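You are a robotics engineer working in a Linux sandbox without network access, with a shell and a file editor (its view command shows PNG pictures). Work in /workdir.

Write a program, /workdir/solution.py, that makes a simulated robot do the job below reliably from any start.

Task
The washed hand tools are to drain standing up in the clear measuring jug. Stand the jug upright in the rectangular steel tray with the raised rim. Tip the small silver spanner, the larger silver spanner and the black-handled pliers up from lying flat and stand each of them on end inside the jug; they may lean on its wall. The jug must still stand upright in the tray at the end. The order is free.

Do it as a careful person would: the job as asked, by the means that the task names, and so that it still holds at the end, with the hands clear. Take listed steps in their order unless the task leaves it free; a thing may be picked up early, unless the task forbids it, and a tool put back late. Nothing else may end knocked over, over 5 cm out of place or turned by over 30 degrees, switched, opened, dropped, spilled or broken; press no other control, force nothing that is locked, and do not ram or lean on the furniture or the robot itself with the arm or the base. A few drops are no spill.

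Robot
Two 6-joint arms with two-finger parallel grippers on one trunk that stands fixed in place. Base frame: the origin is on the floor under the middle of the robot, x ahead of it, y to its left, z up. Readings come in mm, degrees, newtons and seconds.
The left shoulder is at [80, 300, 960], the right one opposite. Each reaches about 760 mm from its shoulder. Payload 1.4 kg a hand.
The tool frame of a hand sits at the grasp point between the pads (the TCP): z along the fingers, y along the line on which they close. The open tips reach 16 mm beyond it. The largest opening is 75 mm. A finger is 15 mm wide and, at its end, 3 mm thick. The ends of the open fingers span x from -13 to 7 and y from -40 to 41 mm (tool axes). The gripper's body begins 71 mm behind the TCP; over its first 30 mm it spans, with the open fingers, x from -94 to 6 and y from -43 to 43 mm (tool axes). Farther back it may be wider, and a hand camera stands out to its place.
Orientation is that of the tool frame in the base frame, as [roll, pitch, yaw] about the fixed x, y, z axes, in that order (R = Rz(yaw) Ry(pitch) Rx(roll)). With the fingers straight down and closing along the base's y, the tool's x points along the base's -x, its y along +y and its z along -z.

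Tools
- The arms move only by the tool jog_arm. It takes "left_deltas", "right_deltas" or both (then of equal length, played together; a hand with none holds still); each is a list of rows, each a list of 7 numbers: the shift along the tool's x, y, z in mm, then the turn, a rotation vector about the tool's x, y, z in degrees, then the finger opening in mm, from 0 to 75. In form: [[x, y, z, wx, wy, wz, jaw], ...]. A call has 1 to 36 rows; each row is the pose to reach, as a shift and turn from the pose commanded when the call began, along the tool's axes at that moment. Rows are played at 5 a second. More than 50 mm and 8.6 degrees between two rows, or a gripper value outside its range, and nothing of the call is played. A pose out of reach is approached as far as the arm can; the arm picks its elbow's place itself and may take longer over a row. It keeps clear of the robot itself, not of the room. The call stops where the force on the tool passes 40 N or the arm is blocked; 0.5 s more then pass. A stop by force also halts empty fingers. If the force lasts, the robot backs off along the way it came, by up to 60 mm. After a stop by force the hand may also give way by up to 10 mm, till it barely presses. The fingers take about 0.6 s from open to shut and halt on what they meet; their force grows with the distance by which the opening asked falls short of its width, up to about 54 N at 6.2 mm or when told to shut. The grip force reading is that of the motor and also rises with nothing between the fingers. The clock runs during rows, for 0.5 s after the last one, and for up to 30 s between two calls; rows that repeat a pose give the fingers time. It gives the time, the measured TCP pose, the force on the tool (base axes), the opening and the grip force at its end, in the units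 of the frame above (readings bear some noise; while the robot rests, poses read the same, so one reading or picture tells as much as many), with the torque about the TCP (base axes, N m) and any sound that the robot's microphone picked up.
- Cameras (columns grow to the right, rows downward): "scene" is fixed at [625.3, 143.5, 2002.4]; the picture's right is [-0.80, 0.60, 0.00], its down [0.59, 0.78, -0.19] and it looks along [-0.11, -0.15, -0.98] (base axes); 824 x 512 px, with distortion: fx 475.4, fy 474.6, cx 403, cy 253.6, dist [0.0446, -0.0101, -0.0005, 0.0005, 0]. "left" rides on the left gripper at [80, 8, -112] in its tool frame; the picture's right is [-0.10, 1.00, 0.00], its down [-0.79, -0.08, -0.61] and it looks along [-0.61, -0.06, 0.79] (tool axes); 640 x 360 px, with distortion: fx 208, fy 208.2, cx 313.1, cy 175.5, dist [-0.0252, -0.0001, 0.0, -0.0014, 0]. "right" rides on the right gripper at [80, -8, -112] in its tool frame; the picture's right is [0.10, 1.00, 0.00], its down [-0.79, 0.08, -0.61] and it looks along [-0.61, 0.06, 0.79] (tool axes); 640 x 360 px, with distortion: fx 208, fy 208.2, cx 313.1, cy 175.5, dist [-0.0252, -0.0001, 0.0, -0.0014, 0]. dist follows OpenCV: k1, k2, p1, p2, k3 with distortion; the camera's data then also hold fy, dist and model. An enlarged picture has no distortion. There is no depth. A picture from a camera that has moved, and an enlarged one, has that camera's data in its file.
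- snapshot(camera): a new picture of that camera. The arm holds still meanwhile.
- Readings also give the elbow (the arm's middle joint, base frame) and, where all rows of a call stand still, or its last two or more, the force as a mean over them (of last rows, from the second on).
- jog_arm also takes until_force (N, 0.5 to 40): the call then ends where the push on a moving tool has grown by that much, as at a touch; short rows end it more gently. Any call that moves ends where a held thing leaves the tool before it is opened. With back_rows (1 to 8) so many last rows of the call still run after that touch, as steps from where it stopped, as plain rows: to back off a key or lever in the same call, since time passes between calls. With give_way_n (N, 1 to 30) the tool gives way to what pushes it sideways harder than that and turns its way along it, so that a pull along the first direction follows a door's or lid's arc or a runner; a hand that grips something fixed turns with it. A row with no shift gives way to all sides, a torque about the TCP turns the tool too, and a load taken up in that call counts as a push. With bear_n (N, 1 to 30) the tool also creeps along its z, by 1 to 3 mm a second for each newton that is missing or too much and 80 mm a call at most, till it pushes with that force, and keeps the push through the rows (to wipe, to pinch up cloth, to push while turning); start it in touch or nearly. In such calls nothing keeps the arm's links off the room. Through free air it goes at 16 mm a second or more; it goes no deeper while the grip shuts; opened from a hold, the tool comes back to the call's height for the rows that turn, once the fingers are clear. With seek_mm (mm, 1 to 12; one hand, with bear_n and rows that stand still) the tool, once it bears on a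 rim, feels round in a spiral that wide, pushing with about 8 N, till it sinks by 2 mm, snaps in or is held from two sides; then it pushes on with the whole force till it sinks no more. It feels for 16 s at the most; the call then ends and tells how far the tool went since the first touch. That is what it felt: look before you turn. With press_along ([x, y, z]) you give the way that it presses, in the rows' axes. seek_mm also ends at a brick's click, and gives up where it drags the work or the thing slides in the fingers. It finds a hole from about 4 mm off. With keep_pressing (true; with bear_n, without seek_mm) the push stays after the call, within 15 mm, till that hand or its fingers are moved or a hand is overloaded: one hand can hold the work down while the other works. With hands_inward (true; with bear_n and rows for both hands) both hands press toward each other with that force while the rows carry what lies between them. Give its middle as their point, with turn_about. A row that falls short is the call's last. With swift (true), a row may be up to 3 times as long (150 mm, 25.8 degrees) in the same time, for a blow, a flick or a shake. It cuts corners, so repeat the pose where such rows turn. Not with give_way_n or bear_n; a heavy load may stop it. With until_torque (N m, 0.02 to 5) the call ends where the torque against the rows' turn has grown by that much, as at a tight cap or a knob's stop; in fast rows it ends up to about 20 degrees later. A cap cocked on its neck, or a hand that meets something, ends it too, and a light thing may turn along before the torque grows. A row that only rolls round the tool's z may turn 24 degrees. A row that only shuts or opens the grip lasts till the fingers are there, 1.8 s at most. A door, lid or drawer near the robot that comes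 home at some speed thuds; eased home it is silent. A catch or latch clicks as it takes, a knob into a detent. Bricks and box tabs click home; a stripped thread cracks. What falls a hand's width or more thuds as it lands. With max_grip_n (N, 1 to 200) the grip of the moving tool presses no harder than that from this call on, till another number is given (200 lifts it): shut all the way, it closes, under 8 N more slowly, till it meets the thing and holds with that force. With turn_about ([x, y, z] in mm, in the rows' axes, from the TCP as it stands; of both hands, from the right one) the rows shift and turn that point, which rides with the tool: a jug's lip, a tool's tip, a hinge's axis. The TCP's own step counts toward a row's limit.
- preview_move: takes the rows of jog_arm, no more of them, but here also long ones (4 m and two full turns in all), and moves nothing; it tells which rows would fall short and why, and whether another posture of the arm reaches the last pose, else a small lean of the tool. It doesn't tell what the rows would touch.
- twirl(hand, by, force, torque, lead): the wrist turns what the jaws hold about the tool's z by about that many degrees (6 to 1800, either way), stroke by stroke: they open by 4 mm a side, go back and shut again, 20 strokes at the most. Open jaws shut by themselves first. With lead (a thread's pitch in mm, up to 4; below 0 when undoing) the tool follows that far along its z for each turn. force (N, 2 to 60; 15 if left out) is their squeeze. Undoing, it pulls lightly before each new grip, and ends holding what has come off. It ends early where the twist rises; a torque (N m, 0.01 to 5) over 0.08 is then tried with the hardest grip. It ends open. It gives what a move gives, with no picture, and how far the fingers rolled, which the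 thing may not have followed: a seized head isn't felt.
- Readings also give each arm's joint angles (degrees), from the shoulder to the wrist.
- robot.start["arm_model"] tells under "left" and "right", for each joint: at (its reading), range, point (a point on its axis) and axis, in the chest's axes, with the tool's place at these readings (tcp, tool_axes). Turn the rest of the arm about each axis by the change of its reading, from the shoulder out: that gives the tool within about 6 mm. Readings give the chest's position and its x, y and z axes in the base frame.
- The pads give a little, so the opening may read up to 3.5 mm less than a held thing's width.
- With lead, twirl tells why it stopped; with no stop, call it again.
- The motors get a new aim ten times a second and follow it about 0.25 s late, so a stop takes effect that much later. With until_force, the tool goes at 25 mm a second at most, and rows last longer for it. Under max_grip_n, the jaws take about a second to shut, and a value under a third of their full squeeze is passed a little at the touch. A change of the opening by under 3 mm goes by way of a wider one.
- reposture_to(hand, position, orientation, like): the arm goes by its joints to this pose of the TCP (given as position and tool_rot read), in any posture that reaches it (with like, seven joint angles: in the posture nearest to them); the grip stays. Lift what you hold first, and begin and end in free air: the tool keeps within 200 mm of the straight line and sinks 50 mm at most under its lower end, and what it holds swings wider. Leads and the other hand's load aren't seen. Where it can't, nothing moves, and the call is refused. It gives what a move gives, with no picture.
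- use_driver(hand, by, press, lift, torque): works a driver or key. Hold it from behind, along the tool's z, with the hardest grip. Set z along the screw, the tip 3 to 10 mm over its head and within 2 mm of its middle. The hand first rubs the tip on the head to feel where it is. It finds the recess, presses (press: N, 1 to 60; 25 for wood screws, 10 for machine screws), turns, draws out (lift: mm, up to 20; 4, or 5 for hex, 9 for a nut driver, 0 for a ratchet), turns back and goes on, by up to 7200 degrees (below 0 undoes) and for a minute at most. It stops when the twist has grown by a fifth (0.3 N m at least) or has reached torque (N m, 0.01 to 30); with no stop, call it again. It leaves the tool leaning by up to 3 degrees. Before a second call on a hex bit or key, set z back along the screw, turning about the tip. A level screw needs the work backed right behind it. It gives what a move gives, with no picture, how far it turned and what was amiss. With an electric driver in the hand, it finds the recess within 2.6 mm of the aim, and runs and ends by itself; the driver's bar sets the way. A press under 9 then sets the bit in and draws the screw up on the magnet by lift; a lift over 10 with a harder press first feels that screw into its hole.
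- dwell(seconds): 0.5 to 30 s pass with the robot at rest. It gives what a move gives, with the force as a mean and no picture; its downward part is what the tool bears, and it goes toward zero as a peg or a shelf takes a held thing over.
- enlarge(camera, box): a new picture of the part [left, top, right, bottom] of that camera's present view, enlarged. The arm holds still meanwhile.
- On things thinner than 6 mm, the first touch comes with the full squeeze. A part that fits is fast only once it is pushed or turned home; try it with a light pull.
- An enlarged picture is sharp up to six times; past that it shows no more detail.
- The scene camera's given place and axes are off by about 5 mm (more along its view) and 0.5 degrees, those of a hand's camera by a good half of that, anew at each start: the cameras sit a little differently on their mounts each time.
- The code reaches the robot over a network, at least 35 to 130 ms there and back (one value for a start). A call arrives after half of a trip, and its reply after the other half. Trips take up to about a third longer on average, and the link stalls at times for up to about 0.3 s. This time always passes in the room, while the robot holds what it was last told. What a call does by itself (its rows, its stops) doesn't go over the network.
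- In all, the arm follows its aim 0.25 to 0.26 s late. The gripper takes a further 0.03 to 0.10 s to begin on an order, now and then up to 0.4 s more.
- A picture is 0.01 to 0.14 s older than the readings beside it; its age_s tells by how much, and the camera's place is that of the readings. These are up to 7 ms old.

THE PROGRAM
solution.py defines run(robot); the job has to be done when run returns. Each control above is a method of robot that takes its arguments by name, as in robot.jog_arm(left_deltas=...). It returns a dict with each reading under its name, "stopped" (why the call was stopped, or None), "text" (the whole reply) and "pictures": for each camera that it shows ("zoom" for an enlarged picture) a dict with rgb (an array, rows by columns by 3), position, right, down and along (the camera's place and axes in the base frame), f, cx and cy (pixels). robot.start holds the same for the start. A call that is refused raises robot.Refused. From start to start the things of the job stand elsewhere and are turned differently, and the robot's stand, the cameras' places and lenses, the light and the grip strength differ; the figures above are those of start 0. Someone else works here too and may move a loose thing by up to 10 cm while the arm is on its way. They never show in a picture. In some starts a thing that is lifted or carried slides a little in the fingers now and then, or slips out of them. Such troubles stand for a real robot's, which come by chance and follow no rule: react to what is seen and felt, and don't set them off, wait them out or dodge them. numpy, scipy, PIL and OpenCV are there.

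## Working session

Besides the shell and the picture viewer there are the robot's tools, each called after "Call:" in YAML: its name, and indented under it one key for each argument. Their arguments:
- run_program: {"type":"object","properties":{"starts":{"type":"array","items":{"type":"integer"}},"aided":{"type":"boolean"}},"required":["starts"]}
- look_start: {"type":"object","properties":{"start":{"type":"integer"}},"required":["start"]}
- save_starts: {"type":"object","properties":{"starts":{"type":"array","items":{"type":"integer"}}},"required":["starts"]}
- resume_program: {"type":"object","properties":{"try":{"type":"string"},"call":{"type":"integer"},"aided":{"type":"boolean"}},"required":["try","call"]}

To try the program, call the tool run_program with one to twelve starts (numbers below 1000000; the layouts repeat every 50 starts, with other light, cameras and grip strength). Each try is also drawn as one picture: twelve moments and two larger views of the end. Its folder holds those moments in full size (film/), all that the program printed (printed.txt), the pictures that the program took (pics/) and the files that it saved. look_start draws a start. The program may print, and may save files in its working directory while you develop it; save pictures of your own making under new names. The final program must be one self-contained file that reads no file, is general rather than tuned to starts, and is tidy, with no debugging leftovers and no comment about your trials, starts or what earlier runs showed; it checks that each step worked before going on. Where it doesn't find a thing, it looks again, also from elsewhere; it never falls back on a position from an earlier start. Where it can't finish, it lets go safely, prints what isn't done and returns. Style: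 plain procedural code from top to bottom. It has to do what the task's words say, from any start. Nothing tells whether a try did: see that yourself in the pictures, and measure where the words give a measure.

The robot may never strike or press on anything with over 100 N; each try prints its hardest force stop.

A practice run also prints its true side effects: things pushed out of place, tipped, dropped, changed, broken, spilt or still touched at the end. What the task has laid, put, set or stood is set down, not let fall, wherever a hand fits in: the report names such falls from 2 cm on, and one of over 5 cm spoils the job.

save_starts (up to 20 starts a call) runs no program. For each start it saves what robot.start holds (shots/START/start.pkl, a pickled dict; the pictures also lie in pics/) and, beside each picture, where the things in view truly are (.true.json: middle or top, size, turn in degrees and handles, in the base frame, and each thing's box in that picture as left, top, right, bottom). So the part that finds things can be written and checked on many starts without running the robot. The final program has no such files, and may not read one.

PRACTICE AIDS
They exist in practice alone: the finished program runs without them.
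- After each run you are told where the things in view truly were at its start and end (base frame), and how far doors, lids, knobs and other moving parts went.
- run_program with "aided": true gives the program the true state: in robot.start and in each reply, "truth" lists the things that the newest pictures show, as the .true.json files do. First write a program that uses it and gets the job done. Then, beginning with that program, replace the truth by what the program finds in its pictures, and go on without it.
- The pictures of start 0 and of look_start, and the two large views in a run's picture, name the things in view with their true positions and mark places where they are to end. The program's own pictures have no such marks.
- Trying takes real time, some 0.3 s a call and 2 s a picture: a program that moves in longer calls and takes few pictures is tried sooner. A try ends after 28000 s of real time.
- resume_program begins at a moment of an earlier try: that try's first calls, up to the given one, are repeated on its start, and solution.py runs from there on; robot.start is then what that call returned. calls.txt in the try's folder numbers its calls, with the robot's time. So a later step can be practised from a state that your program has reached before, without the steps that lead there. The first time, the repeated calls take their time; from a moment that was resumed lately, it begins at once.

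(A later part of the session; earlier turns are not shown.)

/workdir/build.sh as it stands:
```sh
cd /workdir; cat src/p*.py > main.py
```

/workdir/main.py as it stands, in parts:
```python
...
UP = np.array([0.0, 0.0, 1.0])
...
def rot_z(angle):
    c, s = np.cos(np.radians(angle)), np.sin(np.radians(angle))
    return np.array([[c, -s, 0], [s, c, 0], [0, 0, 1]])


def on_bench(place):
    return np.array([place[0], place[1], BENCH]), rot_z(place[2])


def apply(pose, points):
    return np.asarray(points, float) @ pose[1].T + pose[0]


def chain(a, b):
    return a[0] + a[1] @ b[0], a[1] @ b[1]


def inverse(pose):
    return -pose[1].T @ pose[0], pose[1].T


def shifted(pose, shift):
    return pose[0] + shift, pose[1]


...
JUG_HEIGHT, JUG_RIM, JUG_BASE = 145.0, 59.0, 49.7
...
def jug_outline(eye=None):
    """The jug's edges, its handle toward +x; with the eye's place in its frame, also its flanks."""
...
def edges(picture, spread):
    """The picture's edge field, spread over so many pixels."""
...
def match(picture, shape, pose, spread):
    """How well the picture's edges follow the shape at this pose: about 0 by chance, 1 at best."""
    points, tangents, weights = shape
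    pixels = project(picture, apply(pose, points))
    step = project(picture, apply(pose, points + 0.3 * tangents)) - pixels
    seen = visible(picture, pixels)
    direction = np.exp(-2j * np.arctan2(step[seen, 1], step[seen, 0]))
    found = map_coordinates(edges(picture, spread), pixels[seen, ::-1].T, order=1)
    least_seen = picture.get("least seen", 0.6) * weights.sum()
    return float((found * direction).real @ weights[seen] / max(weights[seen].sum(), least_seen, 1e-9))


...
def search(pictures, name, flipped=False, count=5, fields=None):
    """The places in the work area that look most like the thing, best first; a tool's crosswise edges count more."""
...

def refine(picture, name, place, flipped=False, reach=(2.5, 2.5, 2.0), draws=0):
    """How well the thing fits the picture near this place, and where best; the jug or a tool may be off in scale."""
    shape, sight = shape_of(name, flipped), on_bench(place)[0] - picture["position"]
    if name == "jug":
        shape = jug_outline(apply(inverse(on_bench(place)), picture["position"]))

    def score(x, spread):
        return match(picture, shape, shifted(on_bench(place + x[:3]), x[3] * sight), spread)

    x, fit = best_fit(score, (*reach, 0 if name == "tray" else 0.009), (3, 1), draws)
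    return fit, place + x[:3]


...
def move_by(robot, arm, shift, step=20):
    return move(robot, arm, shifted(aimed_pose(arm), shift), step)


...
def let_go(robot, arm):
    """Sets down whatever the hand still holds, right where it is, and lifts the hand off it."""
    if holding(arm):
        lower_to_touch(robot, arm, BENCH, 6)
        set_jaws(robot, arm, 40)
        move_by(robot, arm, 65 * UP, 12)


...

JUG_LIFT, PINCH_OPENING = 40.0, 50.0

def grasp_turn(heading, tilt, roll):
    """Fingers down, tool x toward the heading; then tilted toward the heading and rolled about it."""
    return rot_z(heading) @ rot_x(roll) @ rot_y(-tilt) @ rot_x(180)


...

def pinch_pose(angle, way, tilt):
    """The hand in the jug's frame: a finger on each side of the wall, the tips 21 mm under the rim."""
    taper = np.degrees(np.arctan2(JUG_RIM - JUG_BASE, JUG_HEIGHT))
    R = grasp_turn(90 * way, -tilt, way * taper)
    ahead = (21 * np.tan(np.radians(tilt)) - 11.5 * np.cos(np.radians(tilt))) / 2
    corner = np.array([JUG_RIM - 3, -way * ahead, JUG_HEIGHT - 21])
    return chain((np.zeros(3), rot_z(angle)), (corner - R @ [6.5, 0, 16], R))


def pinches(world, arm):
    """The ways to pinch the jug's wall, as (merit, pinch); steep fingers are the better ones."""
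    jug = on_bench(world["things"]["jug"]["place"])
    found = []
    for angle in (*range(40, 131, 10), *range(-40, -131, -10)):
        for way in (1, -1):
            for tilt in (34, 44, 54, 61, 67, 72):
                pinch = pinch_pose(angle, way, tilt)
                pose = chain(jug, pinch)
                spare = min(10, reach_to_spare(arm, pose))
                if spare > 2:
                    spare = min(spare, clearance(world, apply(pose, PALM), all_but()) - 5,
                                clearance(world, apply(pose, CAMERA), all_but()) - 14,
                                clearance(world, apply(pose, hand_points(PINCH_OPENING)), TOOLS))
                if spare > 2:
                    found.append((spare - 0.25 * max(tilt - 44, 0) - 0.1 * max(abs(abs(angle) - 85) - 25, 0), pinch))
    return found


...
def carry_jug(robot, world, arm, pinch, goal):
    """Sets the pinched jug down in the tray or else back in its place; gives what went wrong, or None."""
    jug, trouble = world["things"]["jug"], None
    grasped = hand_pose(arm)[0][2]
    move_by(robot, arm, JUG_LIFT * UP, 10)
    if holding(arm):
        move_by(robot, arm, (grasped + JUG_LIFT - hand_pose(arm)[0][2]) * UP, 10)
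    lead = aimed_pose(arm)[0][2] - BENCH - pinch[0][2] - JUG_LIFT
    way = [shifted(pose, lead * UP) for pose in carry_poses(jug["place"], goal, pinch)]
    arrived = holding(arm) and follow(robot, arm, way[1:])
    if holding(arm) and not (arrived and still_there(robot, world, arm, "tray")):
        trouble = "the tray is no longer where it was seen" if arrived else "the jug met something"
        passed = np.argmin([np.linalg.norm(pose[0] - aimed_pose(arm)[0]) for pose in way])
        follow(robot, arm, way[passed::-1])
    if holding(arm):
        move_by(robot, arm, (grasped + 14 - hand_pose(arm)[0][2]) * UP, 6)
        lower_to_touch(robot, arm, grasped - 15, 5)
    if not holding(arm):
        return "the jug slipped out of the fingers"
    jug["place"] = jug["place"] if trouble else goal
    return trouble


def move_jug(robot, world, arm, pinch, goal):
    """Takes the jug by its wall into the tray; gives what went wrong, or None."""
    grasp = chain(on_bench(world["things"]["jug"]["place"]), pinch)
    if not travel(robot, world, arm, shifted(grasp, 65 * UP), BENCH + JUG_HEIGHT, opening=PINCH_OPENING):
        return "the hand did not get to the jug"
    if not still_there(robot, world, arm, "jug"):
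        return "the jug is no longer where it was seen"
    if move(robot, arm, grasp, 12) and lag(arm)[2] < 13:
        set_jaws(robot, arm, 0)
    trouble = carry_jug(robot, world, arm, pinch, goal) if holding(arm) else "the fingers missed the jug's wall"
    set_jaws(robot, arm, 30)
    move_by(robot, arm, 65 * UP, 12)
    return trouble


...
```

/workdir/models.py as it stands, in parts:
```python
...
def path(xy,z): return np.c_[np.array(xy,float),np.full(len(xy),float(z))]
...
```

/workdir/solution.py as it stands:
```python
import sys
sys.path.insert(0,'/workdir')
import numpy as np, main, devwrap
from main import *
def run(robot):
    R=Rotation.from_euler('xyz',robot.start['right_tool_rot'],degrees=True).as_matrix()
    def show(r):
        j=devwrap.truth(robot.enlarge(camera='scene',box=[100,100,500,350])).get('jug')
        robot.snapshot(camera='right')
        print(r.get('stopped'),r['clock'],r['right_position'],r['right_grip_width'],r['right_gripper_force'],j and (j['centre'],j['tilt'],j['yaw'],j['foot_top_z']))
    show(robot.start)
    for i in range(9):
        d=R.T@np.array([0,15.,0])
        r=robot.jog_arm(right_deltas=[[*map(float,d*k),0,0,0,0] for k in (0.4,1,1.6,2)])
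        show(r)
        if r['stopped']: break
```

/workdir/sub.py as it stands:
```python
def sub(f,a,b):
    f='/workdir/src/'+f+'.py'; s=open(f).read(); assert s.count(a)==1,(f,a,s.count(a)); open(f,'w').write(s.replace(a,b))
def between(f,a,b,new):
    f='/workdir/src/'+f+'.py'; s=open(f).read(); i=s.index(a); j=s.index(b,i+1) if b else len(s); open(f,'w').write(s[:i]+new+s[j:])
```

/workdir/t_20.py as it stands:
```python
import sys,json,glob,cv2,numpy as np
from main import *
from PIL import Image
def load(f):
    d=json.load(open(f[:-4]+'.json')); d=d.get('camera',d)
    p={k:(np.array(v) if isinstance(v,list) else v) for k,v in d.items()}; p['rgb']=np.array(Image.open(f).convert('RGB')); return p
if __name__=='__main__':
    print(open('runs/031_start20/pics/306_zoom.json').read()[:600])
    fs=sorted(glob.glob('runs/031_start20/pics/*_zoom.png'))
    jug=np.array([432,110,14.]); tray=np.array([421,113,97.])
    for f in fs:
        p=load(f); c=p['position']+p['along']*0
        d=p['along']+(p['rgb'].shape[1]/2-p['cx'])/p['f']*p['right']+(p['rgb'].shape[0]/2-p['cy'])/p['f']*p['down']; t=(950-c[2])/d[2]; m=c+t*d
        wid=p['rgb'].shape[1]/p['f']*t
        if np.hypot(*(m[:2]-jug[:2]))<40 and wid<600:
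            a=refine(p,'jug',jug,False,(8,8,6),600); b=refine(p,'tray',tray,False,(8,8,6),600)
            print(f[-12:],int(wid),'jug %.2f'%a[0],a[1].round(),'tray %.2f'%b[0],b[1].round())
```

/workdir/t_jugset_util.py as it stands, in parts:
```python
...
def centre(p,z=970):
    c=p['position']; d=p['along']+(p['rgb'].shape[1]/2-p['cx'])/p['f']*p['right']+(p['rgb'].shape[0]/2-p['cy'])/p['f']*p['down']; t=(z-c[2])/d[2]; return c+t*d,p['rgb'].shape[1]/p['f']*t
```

```bash
cd /workdir; grep -B2 "^still_there" runs/054_start35/log.txt | grep -v "^--" | sed 's/ small.*//' | cut -c1-150; echo; grep "^refine(pic jug" runs/054_start35/log.txt | cut -c1-110 | head -60
```

```text
  #45 enlarge scene jug[612,-245,972]y-37t0z900
refine(pic jug [ 531.2 -258.7 321.4]) -> (-0.03,[ 531.3 -257.8 321.6]) [0.0s]
still_there(right jug) -> False [0.1s]
  #59 enlarge scene jug[612,-245,972]y-37t0z900
refine(pic jug [ 585.9 -229.5 322.9]) -> (0.62,[ 586.5 -229.1 322.5]) [0.0s]
still_there(right jug) -> True [0.0s]
  #65 enlarge scene jug[520,-6,1012]y-41t2z937
refine(pic tray [496.3 20.7 87.3]) -> (0.81,[497.6 20.8 87. ]) [0.0s]
still_there(right tray) -> True [0.1s]
  #143 enlarge scene jug[526,-1,976]y-42t0z904
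refine(pic jug [500.9 16.3 210.6]) -> (0.23,[498.7 15.9 211. ]) [0.1s]
still_there(left jug) -> False [0.1s]
  #245 enlarge scene jug[526,-1,976]y-42t0z904
refine(pic jug [501.8 16.1 210.4]) -> (0.23,[498.5 15.8 211.6]) [0.0s]
still_there(left jug) -> False [0.1s]
  #347 enlarge scene jug[526,-1,976]y-42t0z904
refine(pic jug [503.2 14.5 211. ]) -> (0.21,[499.2 15.5 211.2]) [0.1s]
still_there(left jug) -> False [0.1s]
  #449 enlarge scene jug[526,-1,976]y-42t0z904
refine(pic jug [504.  14.8 318.4]) -> (0.29,[499.7 15.3 319.8]) [0.1s]
still_there(left jug) -> True [0.1s]
  #546 enlarge scene jug[526,-1,976]y-42t0z904
refine(pic jug [502.5 15.3 150.1]) -> (0.33,[499.3 16.3 150. ]) [0.1s]
still_there(left jug) -> True [0.1s]
  #622 enlarge scene jug[526,-1,976]y-42t0z904
refine(pic jug [484.9 30.8 302.1]) -> (0.20,[485.4 31. 302.4]) [0.0s]
still_there(left jug) -> False [0.1s]
  #690 enlarge scene jug[526,-1,976]y-42t0z904
refine(pic jug [484.9 30.8 302.7]) -> (0.23,[486.1 30. 302.7]) [0.0s]
still_there(left jug) -> True [0.1s]
  #693 enlarge scene jug[526,-1,976]y-42t0z904
refine(pic jug [484.9 30.8 302.7]) -> (0.19,[486.3 30.2 303. ]) [0.0s]
still_there(left jug) -> False [0.1s]
  #801 enlarge scene jug[526,-1,976]y-42t0z904
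refine(pic jug [485.  30.8 302.9]) -> (0.25,[485.1 30.8 302. ]) [0.0s]
still_there(left jug) -> True [0.1s]

refine(pic jug [ 532. -260. 324.] False) -> (0.53,[ 531.9 -258.8 321.1]) [0.0s]
refine(pic jug [ 531.9 -258.8 321.1] False) -> (0.54,[ 531.3 -258.7 321.4]) [0.1s]
refine(pic jug [ 531.3 -258.7 321.4] False) -> (0.54,[ 531.2 -258.7 321.4]) [0.0s]
refine(pic jug [ 531.2 -258.7 321.4]) -> (-0.03,[ 531.3 -257.8 321.6]) [0.0s]
refine(pic jug [ 531.2 -258.7 321.4] False) -> (0.01,[ 531.8 -263.2 320.5]) [0.0s]
refine(pic jug [ 531.2 -258.7 321.4] False (5,5,4) 300) -> (0.02,[ 529.7 -269.3 322. ]) [0.1s]
refine(pic jug [ 531.2 -258.7 321.4] False (16,16,12) 2500) -> (0.25,[ 573.2 -241.1 333.6]) [0.3s]
refine(pic jug [ 586. -230. 324.] False) -> (0.62,[ 585.9 -229.5 322.9]) [0.0s]
refine(pic jug [ 585.9 -229.5 322.9]) -> (0.62,[ 586.5 -229.1 322.5]) [0.0s]
refine(pic jug [496.3 20.7 322.9] False) -> (0.28,[496.3 19.8 324.3]) [0.0s]
refine(pic jug [496.3 20.7 322.9] False (5,5,4) 300) -> (0.31,[499.5 18.7 317.4]) [0.1s]
refine(pic jug [496.3 20.7 322.9] False (16,16,12) 2500) -> (0.31,[499.5 18.7 317.3]) [0.3s]
refine(pic jug [700. 164. 30.] False) -> (0.24,[699.6 164.8 29.4]) [0.0s]
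refine(pic jug [644. 546. 18.] False) -> (0.23,[641.1 547.2 17.4]) [0.0s]
refine(pic jug [776. 76. 60.] False) -> (0.20,[775.5 79.8 62.7]) [0.0s]
refine(pic jug [694. 144. 60.] False) -> (0.23,[696. 142.1 63. ]) [0.0s]
refine(pic jug [484. 34. 306.] False) -> (0.24,[485.3 33.8 306.8]) [0.0s]
refine(pic jug [524. -56. 132.] False) -> (0.24,[523.5 -56.1 131.6]) [0.0s]
refine(pic jug [774. 196. 240.] False) -> (0.22,[770.7 198.7 239.4]) [0.0s]
refine(pic jug [ 354. -140.  42.] False) -> (0.17,[ 352.7 -142.4  43.8]) [0.0s]
refine(pic jug [498. 22. 204.] False) -> (0.30,[494.1 22.9 205.4]) [0.0s]
refine(pic jug [510. 32. 48.] False) -> (0.22,[496.8 26.8 49.9]) [0.0s]
refine(pic jug [768. 234. 60.] False) -> (0.10,[770.7 233.2 56.5]) [0.0s]
refine(pic jug [506. 32. 36.] False) -> (0.21,[497.4 31.7 36.3]) [0.0s]
refine(pic jug [ 758. -298. 312.] False) -> (0.28,[ 758.6 -296.2 310.2]) [0.0s]
refine(pic jug [528. -4. 48.] False) -> (0.16,[527.7 -4.2 51. ]) [0.0s]
refine(pic jug [492. 22. 306.] False) -> (0.30,[498.4 20.5 308.9]) [0.0s]
refine(pic jug [504. 30. 318.] False) -> (0.38,[500.2 19.2 316.1]) [0.0s]
refine(pic jug [670. 150. 342.] False) -> (0.22,[672.4 154. 336.6]) [0.0s]
refine(pic jug [688. 164. 330.] False) -> (0.13,[690.1 164.7 330.2]) [0.0s]
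refine(pic jug [494. 14. 138.] False) -> (0.32,[491.7 16.8 137.1]) [0.0s]
refine(pic jug [468. 244. 318.] False) -> (0.19,[464.7 243.2 316.6]) [0.0s]
refine(pic jug [498. 16. 270.] False) -> (0.37,[495.5 15.7 267.5]) [0.0s]
refine(pic jug [506.  4. 264.] False) -> (0.36,[497.1 13.9 265.7]) [0.0s]
refine(pic jug [696. 158. 330.] False) -> (0.16,[696.4 159. 333.3]) [0.0s]
refine(pic jug [372. 102. 312.] False) -> (0.26,[371. 100.2 313.9]) [0.0s]
refine(pic jug [700. 162. 330.] False) -> (0.16,[701.2 161.8 330.2]) [0.0s]
refine(pic jug [508.  4. 150.] False) -> (0.31,[501.9 11.7 151.6]) [0.0s]
refine(pic jug [702. 164. 36.] False) -> (0.22,[704. 160.5 32.3]) [0.0s]
refine(pic jug [500. 16. 210.] False) -> (0.39,[500.9 16.3 210.6]) [0.0s]
refine(pic jug [782. 244. 186.] False) -> (0.19,[781.8 241.6 182. ]) [0.0s]
refine(pic jug [722. 170. 342.] False) -> (0.20,[719.7 169.6 342.6]) [0.0s]
refine(pic jug [500.9 16.3 210.6]) -> (0.23,[498.7 15.9 211. ]) [0.1s]
refine(pic jug [500.9 16.3 210.6] False) -> (0.23,[498.6 15.7 211.3]) [0.0s]
refine(pic jug [500.9 16.3 210.6] False (5,5,4) 300) -> (0.23,[498.5 15.7 211.4]) [0.1s]
refine(pic jug [500.9 16.3 210.6] False (16,16,12) 2500) -> (0.23,[499.5 18.8 209.1]) [0.4s]
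refine(pic jug [700. 164. 30.] False) -> (0.24,[699.6 164.8 29.4]) [0.0s]
refine(pic jug [644. 546. 18.] False) -> (0.23,[640.5 547.4 15.9]) [0.0s]
refine(pic jug [776. 76. 60.] False) -> (0.20,[775.5 79.8 62.9]) [0.0s]
refine(pic jug [694. 144. 60.] False) -> (0.23,[696. 142.1 63. ]) [0.0s]
refine(pic jug [484. 34. 306.] False) -> (0.24,[484.9 33.9 306.5]) [0.0s]
refine(pic jug [524. -56. 132.] False) -> (0.24,[523.8 -56.2 131.5]) [0.0s]
refine(pic jug [774. 196. 240.] False) -> (0.22,[770.7 198.7 239.4]) [0.0s]
refine(pic jug [700. 164. 30.] False) -> (0.24,[699.6 164.8 29.5]) [0.0s]
refine(pic jug [644. 546. 18.] False) -> (0.23,[641.6 547.3 17.4]) [0.0s]
refine(pic jug [776. 76. 60.] False) -> (0.20,[775.6 79.9 62.6]) [0.0s]
refine(pic jug [694. 144. 60.] False) -> (0.23,[696.1 142.2 63. ]) [0.0s]
refine(pic jug [484. 34. 306.] False) -> (0.24,[485.1 33.7 306.7]) [0.0s]
refine(pic jug [524. -56. 132.] False) -> (0.24,[523.7 -56.2 131.6]) [0.0s]
refine(pic jug [774. 196. 240.] False) -> (0.21,[772.9 198.4 237.8]) [0.0s]
```

```bash
cd /workdir; ls runs/054_start35/pics | sed -n 1,400p | grep png | tr '\n' ' ' | cut -c1-1500; grep -n "enlarge\|snapshot" runs/054_start35/log.txt | sed -n 30,50p | cut -c1-60
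```

```text
000_left.png 000_right.png 000_scene.png 003_zoom.png 004_zoom.png 005_zoom.png 006_zoom.png 007_zoom.png 008_zoom.png 009_zoom.png 011_zoom.png 012_zoom.png 013_zoom.png 014_zoom.png 018_right.png 021_right.png 024_right.png 028_zoom.png 029_zoom.png 030_zoom.png 031_zoom.png 032_zoom.png 035_left.png 037_left.png 040_left.png 045_left.png 049_zoom.png 050_zoom.png 051_zoom.png 052_zoom.png 053_zoom.png 056_zoom.png 060_zoom.png 061_zoom.png 062_zoom.png 063_zoom.png 064_zoom.png 065_zoom.png 066_zoom.png 067_zoom.png 068_zoom.png 069_zoom.png 072_zoom.png 080_zoom.png 094_zoom.png 095_zoom.png 096_zoom.png 097_zoom.png 098_zoom.png 099_zoom.png 100_zoom.png 101_zoom.png 102_zoom.png 103_zoom.png 104_zoom.png 105_zoom.png 106_zoom.png 107_zoom.png 108_zoom.png 109_zoom.png 112_right.png 114_right.png 116_right.png 119_right.png 121_right.png 123_right.png 128_left.png 130_left.png 133_left.png 135_left.png 137_left.png 139_left.png 143_zoom.png 144_zoom.png 149_right.png 151_left.png 169_zoom.png 191_zoom.png 192_zoom.png 193_zoom.png 194_zoom.png 195_zoom.png 196_zoom.png 197_zoom.png 198_zoom.png 199_zoom.png 201_zoom.png 202_zoom.png 203_zoom.png 204_zoom.png 205_zoom.png 206_zoom.png 207_zoom.png 208_zoom.png 209_zoom.png 210_zoom.png 211_zoom.png 212_zoom.png 213_zoom.png 214_zoom.png 215_zoom.png 216_zoom.png 217_zoom.png 218_zoom.png 219_zoom.png 220_zoom.png 221_zoom.png 222_zoom.png 223_zoom.png 224_zoom.png 226_right.png 228_right.png 230_right.png 233_right.png 23
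83:  #48 enlarge scene jug[612,-245,972]y-37t0z900 small[390
85:  #49 enlarge scene jug[612,-245,972]y-37t0z900 small[390
89:  #50 enlarge scene jug[612,-245,972]y-37t0z900 small[390
91:  #51 enlarge scene jug[612,-245,972]y-37t0z900 small[390
93:  #52 enlarge scene jug[612,-245,972]y-37t0z900 small[390
95:  #53 enlarge scene jug[612,-245,972]y-37t0z900 small[390
96:  #54 enlarge scene jug[612,-245,972]y-37t0z900 small[390
97:  #55 enlarge scene jug[612,-245,972]y-37t0z900 small[390
98:  #56 enlarge scene jug[612,-245,972]y-37t0z900 small[390
99:  #57 enlarge scene jug[612,-245,972]y-37t0z900 small[390
106:  #59 enlarge scene jug[612,-245,972]y-37t0z900 small[39
114:  #65 enlarge scene jug[520,-6,1012]y-41t2z937 small[390
131:  #77 enlarge scene jug[526,-1,976]y-42t0z904 small[390,
133:  #78 enlarge scene jug[526,-1,976]y-42t0z904 small[390,
135:  #79 enlarge scene jug[526,-1,976]y-42t0z904 small[390,
137:  #80 enlarge scene jug[526,-1,976]y-42t0z904 small[390,
139:  #81 enlarge scene jug[526,-1,976]y-42t0z904 small[390,
143:  #82 enlarge scene jug[526,-1,976]y-42t0z904 small[390,
144:  #83 enlarge scene jug[526,-1,976]y-42t0z904 small[390,
145:  #84 enlarge scene jug[526,-1,976]y-42t0z904 small[390,
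146:  #85 enlarge scene jug[526,-1,976]y-42t0z904 small[390,
```

```bash
cd /workdir; python - <<'E'
from PIL import Image
d='runs/054_start35/pics/'
ims=[Image.open(d+f).convert('RGB') for f in ('095_zoom.png','169_zoom.png','121_right.png','123_right.png','137_left.png','149_right.png')]
W=Image.new('RGB',(1400,400+2*394))
for i,im in enumerate(ims):
    im=im.resize((700,int(700*im.height/im.width)))
    W.paste(im,((i%2)*700,(i//2)*396))
W.save('pics/faint35.png')
E
```

```text
(no output)
```

View /workdir/pics/faint35.png

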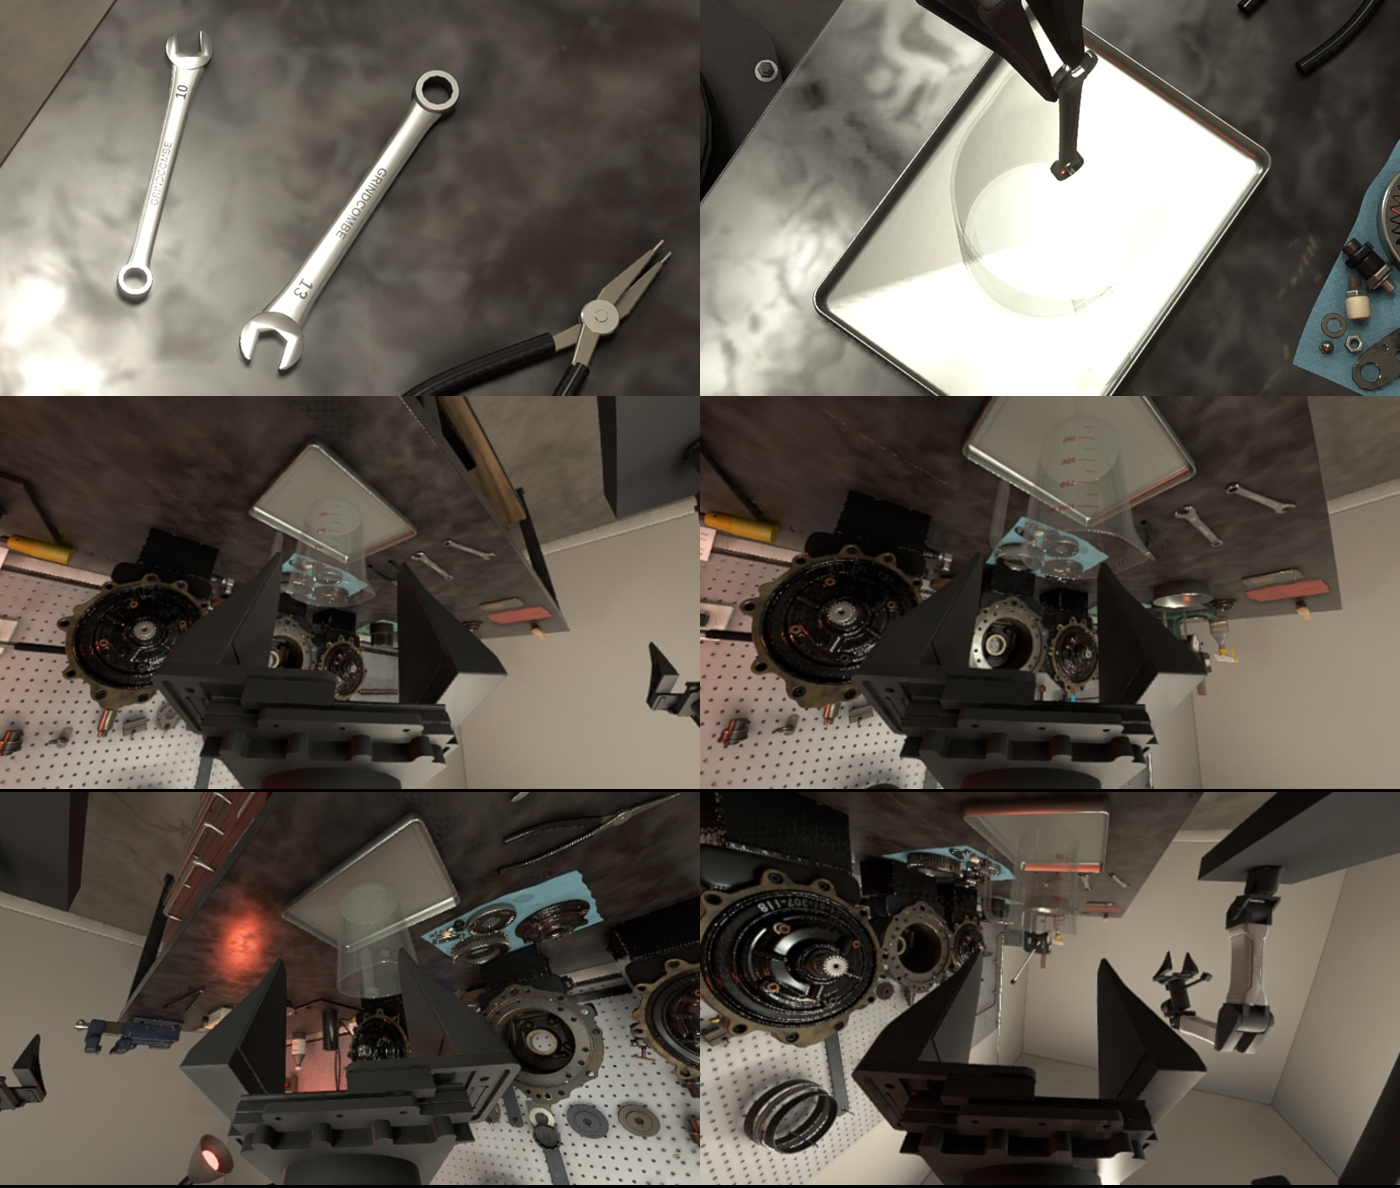

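```bash
cd /workdir; cat t_jugset.py t_jugset_util.py | head -90; cat runs/054_start35/pics/169_zoom.json; ls runs/054_start35/pics/ | grep -c true
```

```text
from t_20 import *
import re,os,pickle
def centre(p,z=970):
    c=p['position']; d=p['along']+(p['rgb'].shape[1]/2-p['cx'])/p['f']*p['right']+(p['rgb'].shape[0]/2-p['cy'])/p['f']*p['down']; t=(z-c[2])/d[2]; return c+t*d,p['rgb'].shape[1]/p['f']*t
FIN={'030_start156':(456,28,-51),'031_start20':(432,110,14),'031_start21':(552,-52,170),'031_start22':(533,0,35),'031_start23':(513,-14,-112),'031_start24':(538,15,-170)}
S=[]
for r in sorted(glob.glob('runs/0*')):
    fs=sorted(glob.glob(r+'/pics/*_zoom.png'),key=lambda f:int(os.path.basename(f).split('_')[0])); name=os.path.basename(r)
    if int(name[:3])<16: continue
    items=[]
    if os.path.exists(r+'/log.txt'):
        L=[l for l in open(r+'/log.txt') if re.match(r'\s+#\d+ enlarge',l)]
        if len(L)!=len(fs): print(r,len(L),len(fs)); continue
        for f,l in zip(fs,L):
            m=re.search(r'jug\[(-?\d+),(-?\d+),(\d+)\]y(-?\d+)t(\d+)',l)
            if not m: continue
            x,y,z,yaw,t=map(float,m.groups())
            if z>978 or t>2: continue
            n=len([1 for q in re.findall(r'(?:small|large|pliers)\[(-?\d+),(-?\d+),(\d+)\]',l) if int(q[2])>940 and np.hypot(int(q[0])-x,int(q[1])-y)<80])
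            items.append((f,np.array([x-14*np.cos(np.radians(yaw)),y-14*np.sin(np.radians(yaw)),yaw]),(n+1) if z>974 else 0))
    elif name in FIN:
        items=[(f,np.array(FIN[name],float),9) for f in fs]
    best={}
    for f,pl,k in items:
        d=json.load(open(f[:-4]+'.json')); p={kk:np.array(v) for kk,v in d.items()}; p['rgb']=np.zeros((511,824,1)); m,w=centre(p)
        if abs(w-402)<25 and np.hypot(*(m[:2]-pl[:2]))<35: best.setdefault(k,[]).append((f,pl))
    for k,v in best.items():
        R=[(f,k,*refine(load(f),'jug',pl,False,(10,10,3),800)[::-1]) for f,pl in (v[:4] if k!=9 else v)]
        S+= [max(R,key=lambda r:r[3])] if k!=9 else [R[0],R[-1]]
pickle.dump(S,open('keep/jugset.pkl','wb'))
for k in (0,1,2,3,4,9):
    v=np.array([s[3] for s in S if s[1]==k]); print(k,len(v),np.percentile(v,[0,5,25,50,75,100]).round(2))
import numpy as np
def centre(p,z=970):
    c=p['position']; d=p['along']+(p['rgb'].shape[1]/2-p['cx'])/p['f']*p['right']+(p['rgb'].shape[0]/2-p['cy'])/p['f']*p['down']; t=(z-c[2])/d[2]; return c+t*d,p['rgb'].shape[1]/p['f']*t
{"position": [554.3, -207.1, 1954.7], "right": [0.8379, 0.5458, 0.0], "down": [0.5326, -0.8177, -0.2185], "along": [-0.1192, 0.183, -0.9758], "f": 2061.7, "cx": 257.3, "cy": 251.1, "age_s": 0.077}0
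```

```bash
cd /workdir; cat t_20.py | head -20; nproc; cat > t_glare.py <<'E'
from t_20 import *
import re,os,pickle,sys
from t_jugset_util import centre
from multiprocessing import Pool
def items_of(r):
    fs=sorted(glob.glob(r+'/pics/*_zoom.png'),key=lambda f:int(os.path.basename(f).split('_')[0]))
    if not os.path.exists(r+'/log.txt'): return []
    A=open(r+'/log.txt').read().split('\n')
    L=[(i,l) for i,l in enumerate(A) if re.match(r'\s+#\d+ enlarge',l)]
    if len(L)!=len(fs): return []
    best={}
    for f,(i,l) in zip(fs,L):
        m=re.search(r'jug\[(-?\d+),(-?\d+),(\d+)\]y(-?\d+)t(\d+)',l)
        if not m or not A[i+1].startswith('refine(pic jug') or 'False' not in A[i+1]: continue
        x,y,z,yaw,t=map(float,m.groups())
        if z>978 or t>2: continue
        n=len([1 for q in re.findall(r'(?:small|large|pliers)\[(-?\d+),(-?\d+),(\d+)\]',l) if int(q[2])>940 and np.hypot(int(q[0])-x,int(q[1])-y)<80])
        pl=np.array([x-14*np.cos(np.radians(yaw)),y-14*np.sin(np.radians(yaw)),yaw]); k=(n+1) if z>974 else 0
        d=json.load(open(f[:-4]+'.json')); p={kk:np.array(v) for kk,v in d.items()}; p['rgb']=np.zeros((511,824,1)); m,w=centre(p)
        if abs(w-402)<25 and np.hypot(*(m[:2]-pl[:2]))<35: best.setdefault(k,(f,k,pl))
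    return list(best.values())
def glare(p,level=245):
    return cv2.erode((p['rgb'].min(2)>=level).astype(np.uint8),np.ones((9,9),np.uint8))>0
def job(it):
    f,k,pl=it; p=load(f); edges(p,1); edges(p,3)
    q={**p,'hidden':glare(p),'least seen':0.4}
    out=[f,k,q['hidden'][150:360,300:520].mean()]
    for pic in (p,q):
        fit,at=refine(pic,'jug',pl,False,(10,10,2),800)
        false=[refine(pic,'jug',at+[25*np.cos(a),25*np.sin(a),dy],False,(8,8,30),300) for a,dy in zip(np.arange(6),(0,90,180,-90,0,0))]
        false=max([0]+[ff for ff,a in false if np.linalg.norm((a-at)[:2])>10])
        out+=[fit,false,at-pl]
    return out
if __name__=='__main__':
    I=[it for r in sorted(glob.glob('runs/0*')) if int(os.path.basename(r)[:3])>=25 for it in items_of(r)]
    print(len(I)); R=Pool(4).map(job,I); pickle.dump(R,open('keep/glare.pkl','wb'))
    np.set_printoptions(precision=0,suppress=True)
    for r in sorted(R,key=lambda r:r[3]-r[4])[:32]: print(r[0][5:22],r[1],f'{r[2]:.2f} | {r[3]:.2f} {r[4]:.2f}',r[5],f'| {r[6]:.2f} {r[7]:.2f}',r[8])
    for k in range(5):
        v=np.array([(r[3],r[4],r[6],r[7]) for r in R if r[1]==k]); print(k,len(v)); print((np.percentile(v,[0,5,50,95,100],axis=0).T*100))
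E
time python t_glare.py
```

```text
import sys,json,glob,cv2,numpy as np
from main import *
from PIL import Image
def load(f):
    d=json.load(open(f[:-4]+'.json')); d=d.get('camera',d)
    p={k:(np.array(v) if isinstance(v,list) else v) for k,v in d.items()}; p['rgb']=np.array(Image.open(f).convert('RGB')); return p
if __name__=='__main__':
    print(open('runs/031_start20/pics/306_zoom.json').read()[:600])
    fs=sorted(glob.glob('runs/031_start20/pics/*_zoom.png'))
    jug=np.array([432,110,14.]); tray=np.array([421,113,97.])
    for f in fs:
        p=load(f); c=p['position']+p['along']*0
        d=p['along']+(p['rgb'].shape[1]/2-p['cx'])/p['f']*p['right']+(p['rgb'].shape[0]/2-p['cy'])/p['f']*p['down']; t=(950-c[2])/d[2]; m=c+t*d
        wid=p['rgb'].shape[1]/p['f']*t
        if np.hypot(*(m[:2]-jug[:2]))<40 and wid<600:
            a=refine(p,'jug',jug,False,(8,8,6),600); b=refine(p,'tray',tray,False,(8,8,6),600)
            print(f[-12:],int(wid),'jug %.2f'%a[0],a[1].round(),'tray %.2f'%b[0],b[1].round())
2
408
054_start35/pics/ 3 0.56 | 0.26 0.21 [-16.  11.  -0.] | 0.43 0.42 [-16.  11.  -0.]
049_start305/pics 4 0.00 | 0.37 0.30 [ 7.  2. -1.] | 0.37 0.30 [ 7.  2. -1.]
043_start217/pics 4 0.00 | 0.34 0.27 [ 3. -3.  1.] | 0.34 0.27 [ 3. -3.  1.]
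054_start35/pics/ 4 0.29 | 0.28 0.19 [-16.   9.  -0.] | 0.36 0.33 [-15.  11.   2.]
054_start35/pics/ 1 0.71 | 0.31 0.22 [-16.  10.  -1.] | 0.58 0.41 [-16.  10.  -0.]
054_start35/pics/ 2 0.64 | 0.32 0.22 [-17.  11.   1.] | 0.47 0.45 [-16.  10.   0.]
040_start73/pics/ 4 0.00 | 0.34 0.24 [-8. -4. -0.] | 0.34 0.24 [-8. -4. -0.]
040_start74/pics/ 4 0.00 | 0.41 0.30 [-7. 19. -0.] | 0.41 0.30 [-7. 19. -0.]
040_start77/pics/ 4 0.00 | 0.41 0.30 [ 2. -5. -1.] | 0.41 0.30 [ 2. -5. -1.]
043_start216/pics 4 0.09 | 0.37 0.25 [ 7.  8. -0.] | 0.38 0.26 [ 7.  8. -0.]
038_start28/pics/ 4 0.02 | 0.37 0.23 [ 3.  6. -1.] | 0.37 0.29 [ 3.  6. -1.]
038_start29/pics/ 4 0.00 | 0.33 0.19 [-1. 12.  1.] | 0.33 0.19 [-1. 12.  1.]
046_start12/pics/ 4 0.00 | 0.32 0.18 [-2. -2. -1.] | 0.32 0.18 [-2. -2. -1.]
043_start214/pics 4 0.00 | 0.36 0.21 [-13.  -9.   0.] | 0.36 0.21 [-13.  -9.   0.]
043_start200/pics 4 0.00 | 0.43 0.28 [-4. -3. -0.] | 0.43 0.28 [-4. -3. -0.]
046_start133/pics 4 0.00 | 0.39 0.24 [-4. -6. -0.] | 0.39 0.24 [-4. -6. -0.]
049_start302/pics 4 0.01 | 0.46 0.31 [-11.  -7.   0.] | 0.47 0.33 [-11.  -7.   0.]
038_start27/pics/ 4 0.00 | 0.41 0.25 [ 6. -1.  0.] | 0.41 0.25 [ 6. -1.  0.]
043_start216/pics 3 0.22 | 0.39 0.23 [ 7.  8. -0.] | 0.40 0.27 [ 7.  8. -0.]
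040_start75/pics/ 4 0.00 | 0.39 0.23 [ 2.  0. -1.] | 0.39 0.23 [ 2.  0. -1.]
046_start83/pics/ 4 0.00 | 0.35 0.19 [-13.  -0.  -1.] | 0.35 0.19 [-13.  -0.  -1.]
029_start153/pics 4 0.00 | 0.42 0.26 [-4.  1.  1.] | 0.42 0.26 [-4.  1.  1.]
043_start217/pics 3 0.00 | 0.41 0.23 [ 2. -5.  1.] | 0.41 0.23 [ 2. -5.  1.]
032_start120/pics 4 0.00 | 0.42 0.25 [ 9. -1. -0.] | 0.43 0.25 [ 9. -1. -1.]
043_start216/pics 2 0.34 | 0.42 0.24 [ 6.  8. -0.] | 0.44 0.28 [ 5.  9. -0.]
028_start69/pics/ 4 0.12 | 0.36 0.18 [-3. -3. -0.] | 0.39 0.22 [-3. -3. -0.]
034_start27/pics/ 4 0.00 | 0.43 0.25 [ 7. -1. -0.] | 0.43 0.25 [ 7. -1. -0.]
045_start32/pics/ 3 0.22 | 0.41 0.23 [2. 2. 1.] | 0.45 0.28 [2. 2. 1.]
029_start63/pics/ 4 0.01 | 0.37 0.19 [-4.  3.  1.] | 0.37 0.24 [-4.  3.  1.]
028_start59/pics/ 4 0.00 | 0.36 0.18 [-6. -5.  0.] | 0.36 0.18 [-6. -5.  0.]
049_start12/pics/ 4 0.00 | 0.38 0.20 [-2. -1. -1.] | 0.38 0.20 [-2. -1. -1.]
034_start28/pics/ 4 0.00 | 0.44 0.25 [2. 4. 0.] | 0.44 0.28 [2. 4. 0.]
0 83
[[52. 60. 66. 71. 71.]
 [ 0.  0.  0. 16. 26.]
 [52. 60. 66. 71. 71.]
 [ 0.  0.  0. 16. 26.]]
1 82
[[31. 47. 56. 62. 65.]
 [ 0.  0. 17. 25. 28.]
 [46. 49. 57. 63. 66.]
 [ 0.  0. 18. 29. 45.]]
2 82
[[32. 45. 52. 59. 61.]
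 [ 0.  0. 18. 26. 30.]
 [43. 46. 52. 60. 62.]
 [ 0.  0. 19. 27. 45.]]
3 82
[[26. 40. 48. 54. 58.]
 [ 0.  0. 19. 26. 30.]
 [39. 41. 49. 55. 58.]
 [ 0.  0. 20. 29. 42.]]
4 79
[[28. 34. 43. 51. 57.]
 [ 0. 14. 20. 30. 31.]
 [32. 35. 43. 52. 57.]
 [ 0. 14. 21. 30. 34.]]
real	5m37.600s
user	11m7.819s
sys	0m0.381s
```

```bash
cd /workdir; head -3 solution.py; diff -r src src_v9
```

```text
import sys
sys.path.insert(0,'/workdir')
import numpy as np, main, devwrap
diff -r src/p4.py src_v9/p4.py
149,151c149
<     """Whether the shut fingers have something between them; on a thin wall they barely stay apart, but press harder."""
<     squeeze = arm["reply"][arm["hand"] + "_gripper_force"]
<     return arm["jaw"] == 0 and grip_width(arm) > (0.4 if squeeze > 49 else 1.5)
---
>     return arm["jaw"] == 0 and grip_width(arm) > 2.5
```

```bash
cd /workdir; python - <<'E'
from sub import *
sub('p2','''def refine(picture, name, place, flipped=False, reach=(2.5, 2.5, 2.0), draws=0):''','''def without_glare(picture):
    """The picture with its blown-out parts hidden, since nothing of a clear thing shows there."""
    glare = cv2.erode((picture["rgb"].min(2) >= 245).astype(np.uint8), np.ones((9, 9), np.uint8)) > 0
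    return {**picture, "edges": picture.setdefault("edges", {}), "hidden": glare | picture.get("hidden", False)}


def refine(picture, name, place, flipped=False, reach=(2.5, 2.5, 2.0), draws=0):''')
sub('p2','''        shape = jug_outline(apply(inverse(on_bench(place)), picture["position"]))
''','''        shape, picture = jug_outline(apply(inverse(on_bench(place)), picture["position"])), without_glare(picture)
''')
between('p6','def pinch_pose(','def pinches(','''def pinch_pose(angle, way, tilt):
    """The hand in the jug's frame: a finger on each side of the wall, as deep as its curve suits the flat fingers."""
    taper, slope = (JUG_RIM - JUG_BASE) / JUG_HEIGHT, np.tan(np.radians(tilt))
    R = grasp_turn(90 * way, -tilt, way * np.degrees(np.arctan(taper)))
    depth = np.clip(50 / slope, 21, 36)
    ahead = (depth * slope - 11.5 * np.cos(np.radians(tilt))) / 2
    corner = np.array([JUG_RIM - 2 - taper * depth, -way * ahead, JUG_HEIGHT - depth])
    return chain((np.zeros(3), rot_z(angle)), (corner - R @ [6.5, 0, 16], R))


''')
sub('p6','JUG_LIFT, PINCH_OPENING = 40.0, 50.0','JUG_LIFT, PINCH_OPENING = 44.0, 50.0')
sub('p6','(grasped + 14 - hand_pose','(grasped + 26 - hand_pose')
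sub('p6','shifted(grasp, 65 * UP)','shifted(grasp, 75 * UP)')
sub('p6','''    move_by(robot, arm, 65 * UP, 12)
    return trouble''','''    move_by(robot, arm, 75 * UP, 12)
    return trouble''')
E
sh build.sh; awk 'length>120' main.py; sed -n '/^def pinch_pose/,/^def pinches/p' main.py; grep -h "^plan_jug" runs/0[345]*/log.txt | head -3; cat t_plan.py | head -30; cat t_stress.py
```

```text
def pinch_pose(angle, way, tilt):
    """The hand in the jug's frame: a finger on each side of the wall, as deep as its curve suits the flat fingers."""
    taper, slope = (JUG_RIM - JUG_BASE) / JUG_HEIGHT, np.tan(np.radians(tilt))
    R = grasp_turn(90 * way, -tilt, way * np.degrees(np.arctan(taper)))
    depth = np.clip(50 / slope, 21, 36)
    ahead = (depth * slope - 11.5 * np.cos(np.radians(tilt))) / 2
    corner = np.array([JUG_RIM - 2 - taper * depth, -way * ahead, JUG_HEIGHT - depth])
    return chain((np.zeros(3), rot_z(angle)), (corner - R @ [6.5, 0, 16], R))


def pinches(world, arm):
plan_jug(right) -> (([ 28.1 -49.6 140. ],.),[479.1  6.9 312.2]) [0.7s]
plan_jug(right) -> (([ 28.1 -49.6 140. ],.),[479.1  6.9 307.1]) [0.7s]
plan_jug(right) -> (([ 9.5 -56.2 140. ],.),[431.3 111.1 13.6]) [0.7s]
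from dev import *
import glob
ims=[]
for f in ['runs/009_start54','runs/006_start9','runs/009_start66']:
    d=pickle.load(open(f+'/data.pkl','rb'))
    ims.append(plane_view(d['scene'],[0,0,900],[0,-1,0],[1,0,0],(-1000,1000),(200,1100),0.6,grid=100,gain=1.8))
cv2.imwrite('pics/plan_a.png',tile(ims[:2],1))
from t_jug import *
def arms_for(rng,k):
    A={h:new_arm(h) for h in SIDE}
    if k>=20:
        for a in A.values(): a['offsets']=rng.normal(size=6)*[.5,.5,.5,2.5,2,2.5]; a['shift']=rng.normal(size=3)*[9,7,4]
    return A
def solve(w,A):
    o=[]
    for it in range(22):
        waiting=[n for n in TOOLS if n in w['things']]
        if not waiting: return True,o
        p=plan_tools(w,A)
        if p is None: return False,o+['FAIL',{n:w['things'][n]['place'].round().astype(int).tolist() for n in waiting},w['edge'],w['things']['jug']['place'].round().tolist()]
        act,a,n,r=p; h='R' if a['hand']=='right' else ''
        if act is put_in_jug:
            g=r[0]; P=plan_standing(w,a,n,g)[1]; w['standing'][n]=w['things'].pop(n); w['standing'][n]['pose']=chain(inverse(on_bench(w['things']['jug']['place'])),P); o.append(h+n[0]+(f"b{g['roll']}" if g['roll'] else '')+(f"x{g['pose'][0][0]:.0f}a{g['tilt']}C{g['cost']:.0f}" if n[0]=='s' else ''))
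        elif act is relay: o.append(f"{h}{n[0]}:lay({np.linalg.norm(r[1][:2]-w['things'][n]['place'][:2]):.0f})"); w['things'][n]['place']=r[1]
        else: o.append(f"{h}{n[0]}:rake{r[2]}({np.linalg.norm(r[3][:2]-w['things'][n]['place'][:2]):.0f})"); w['things'][n]['place']=r[3]
    return False,o
def case(k,movable=TOOLS+('tray','jug')):
    rng=np.random.default_rng(k); w=layout(k%20); A=arms_for(rng,k); T=w['things']; n=''
    if k%20==3: T['tray']['place']=np.array([636,-96,-74.])
    for m in TOOLS: T[m]['flipped']=bool(rng.integers(2)) and m!='pliers'
    if k>=20:
        n=movable[rng.integers(len(movable))]; p0=T[n]['place']
        for _ in range(500):
            ang=rng.uniform(0,6.283); p=p0+np.r_[rng.uniform(30,100)*np.array([np.cos(ang),np.sin(ang)]),rng.uniform(-70,70)]
            pts=apply(on_bench(p),shape_of(n,T[n]['flipped'])[0][::2])
            if pts[:,0].min()>w['edge']+8 and clearance(w,pts,all_but(n))>3 and pts[:,0].max()<w['edge']+(340 if n in TOOLS else 320): T[n]['place']=p; break
    for a in nearer_first(A,T['jug']):
        p=plan_jug(w,a)
        if p: T['jug']['place']=p[1]+np.r_[rng.normal(size=2)*5,0]; return w,A,n
    return None,A,(n,T['jug']['place'],T['tray']['place'])
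if __name__=='__main__':
    for k in range(int(sys.argv[1]),int(sys.argv[2])):
        t=time.time(); w,A,n=case(k)
        if w is None: print(k,'no jug plan',n); continue
        ok,o=solve(w,A)
        if k<20 or not ok or len(o)>7: print(k,n[:2],ok,*o,f'{time.time()-t:.0f}s',flush=True)
```

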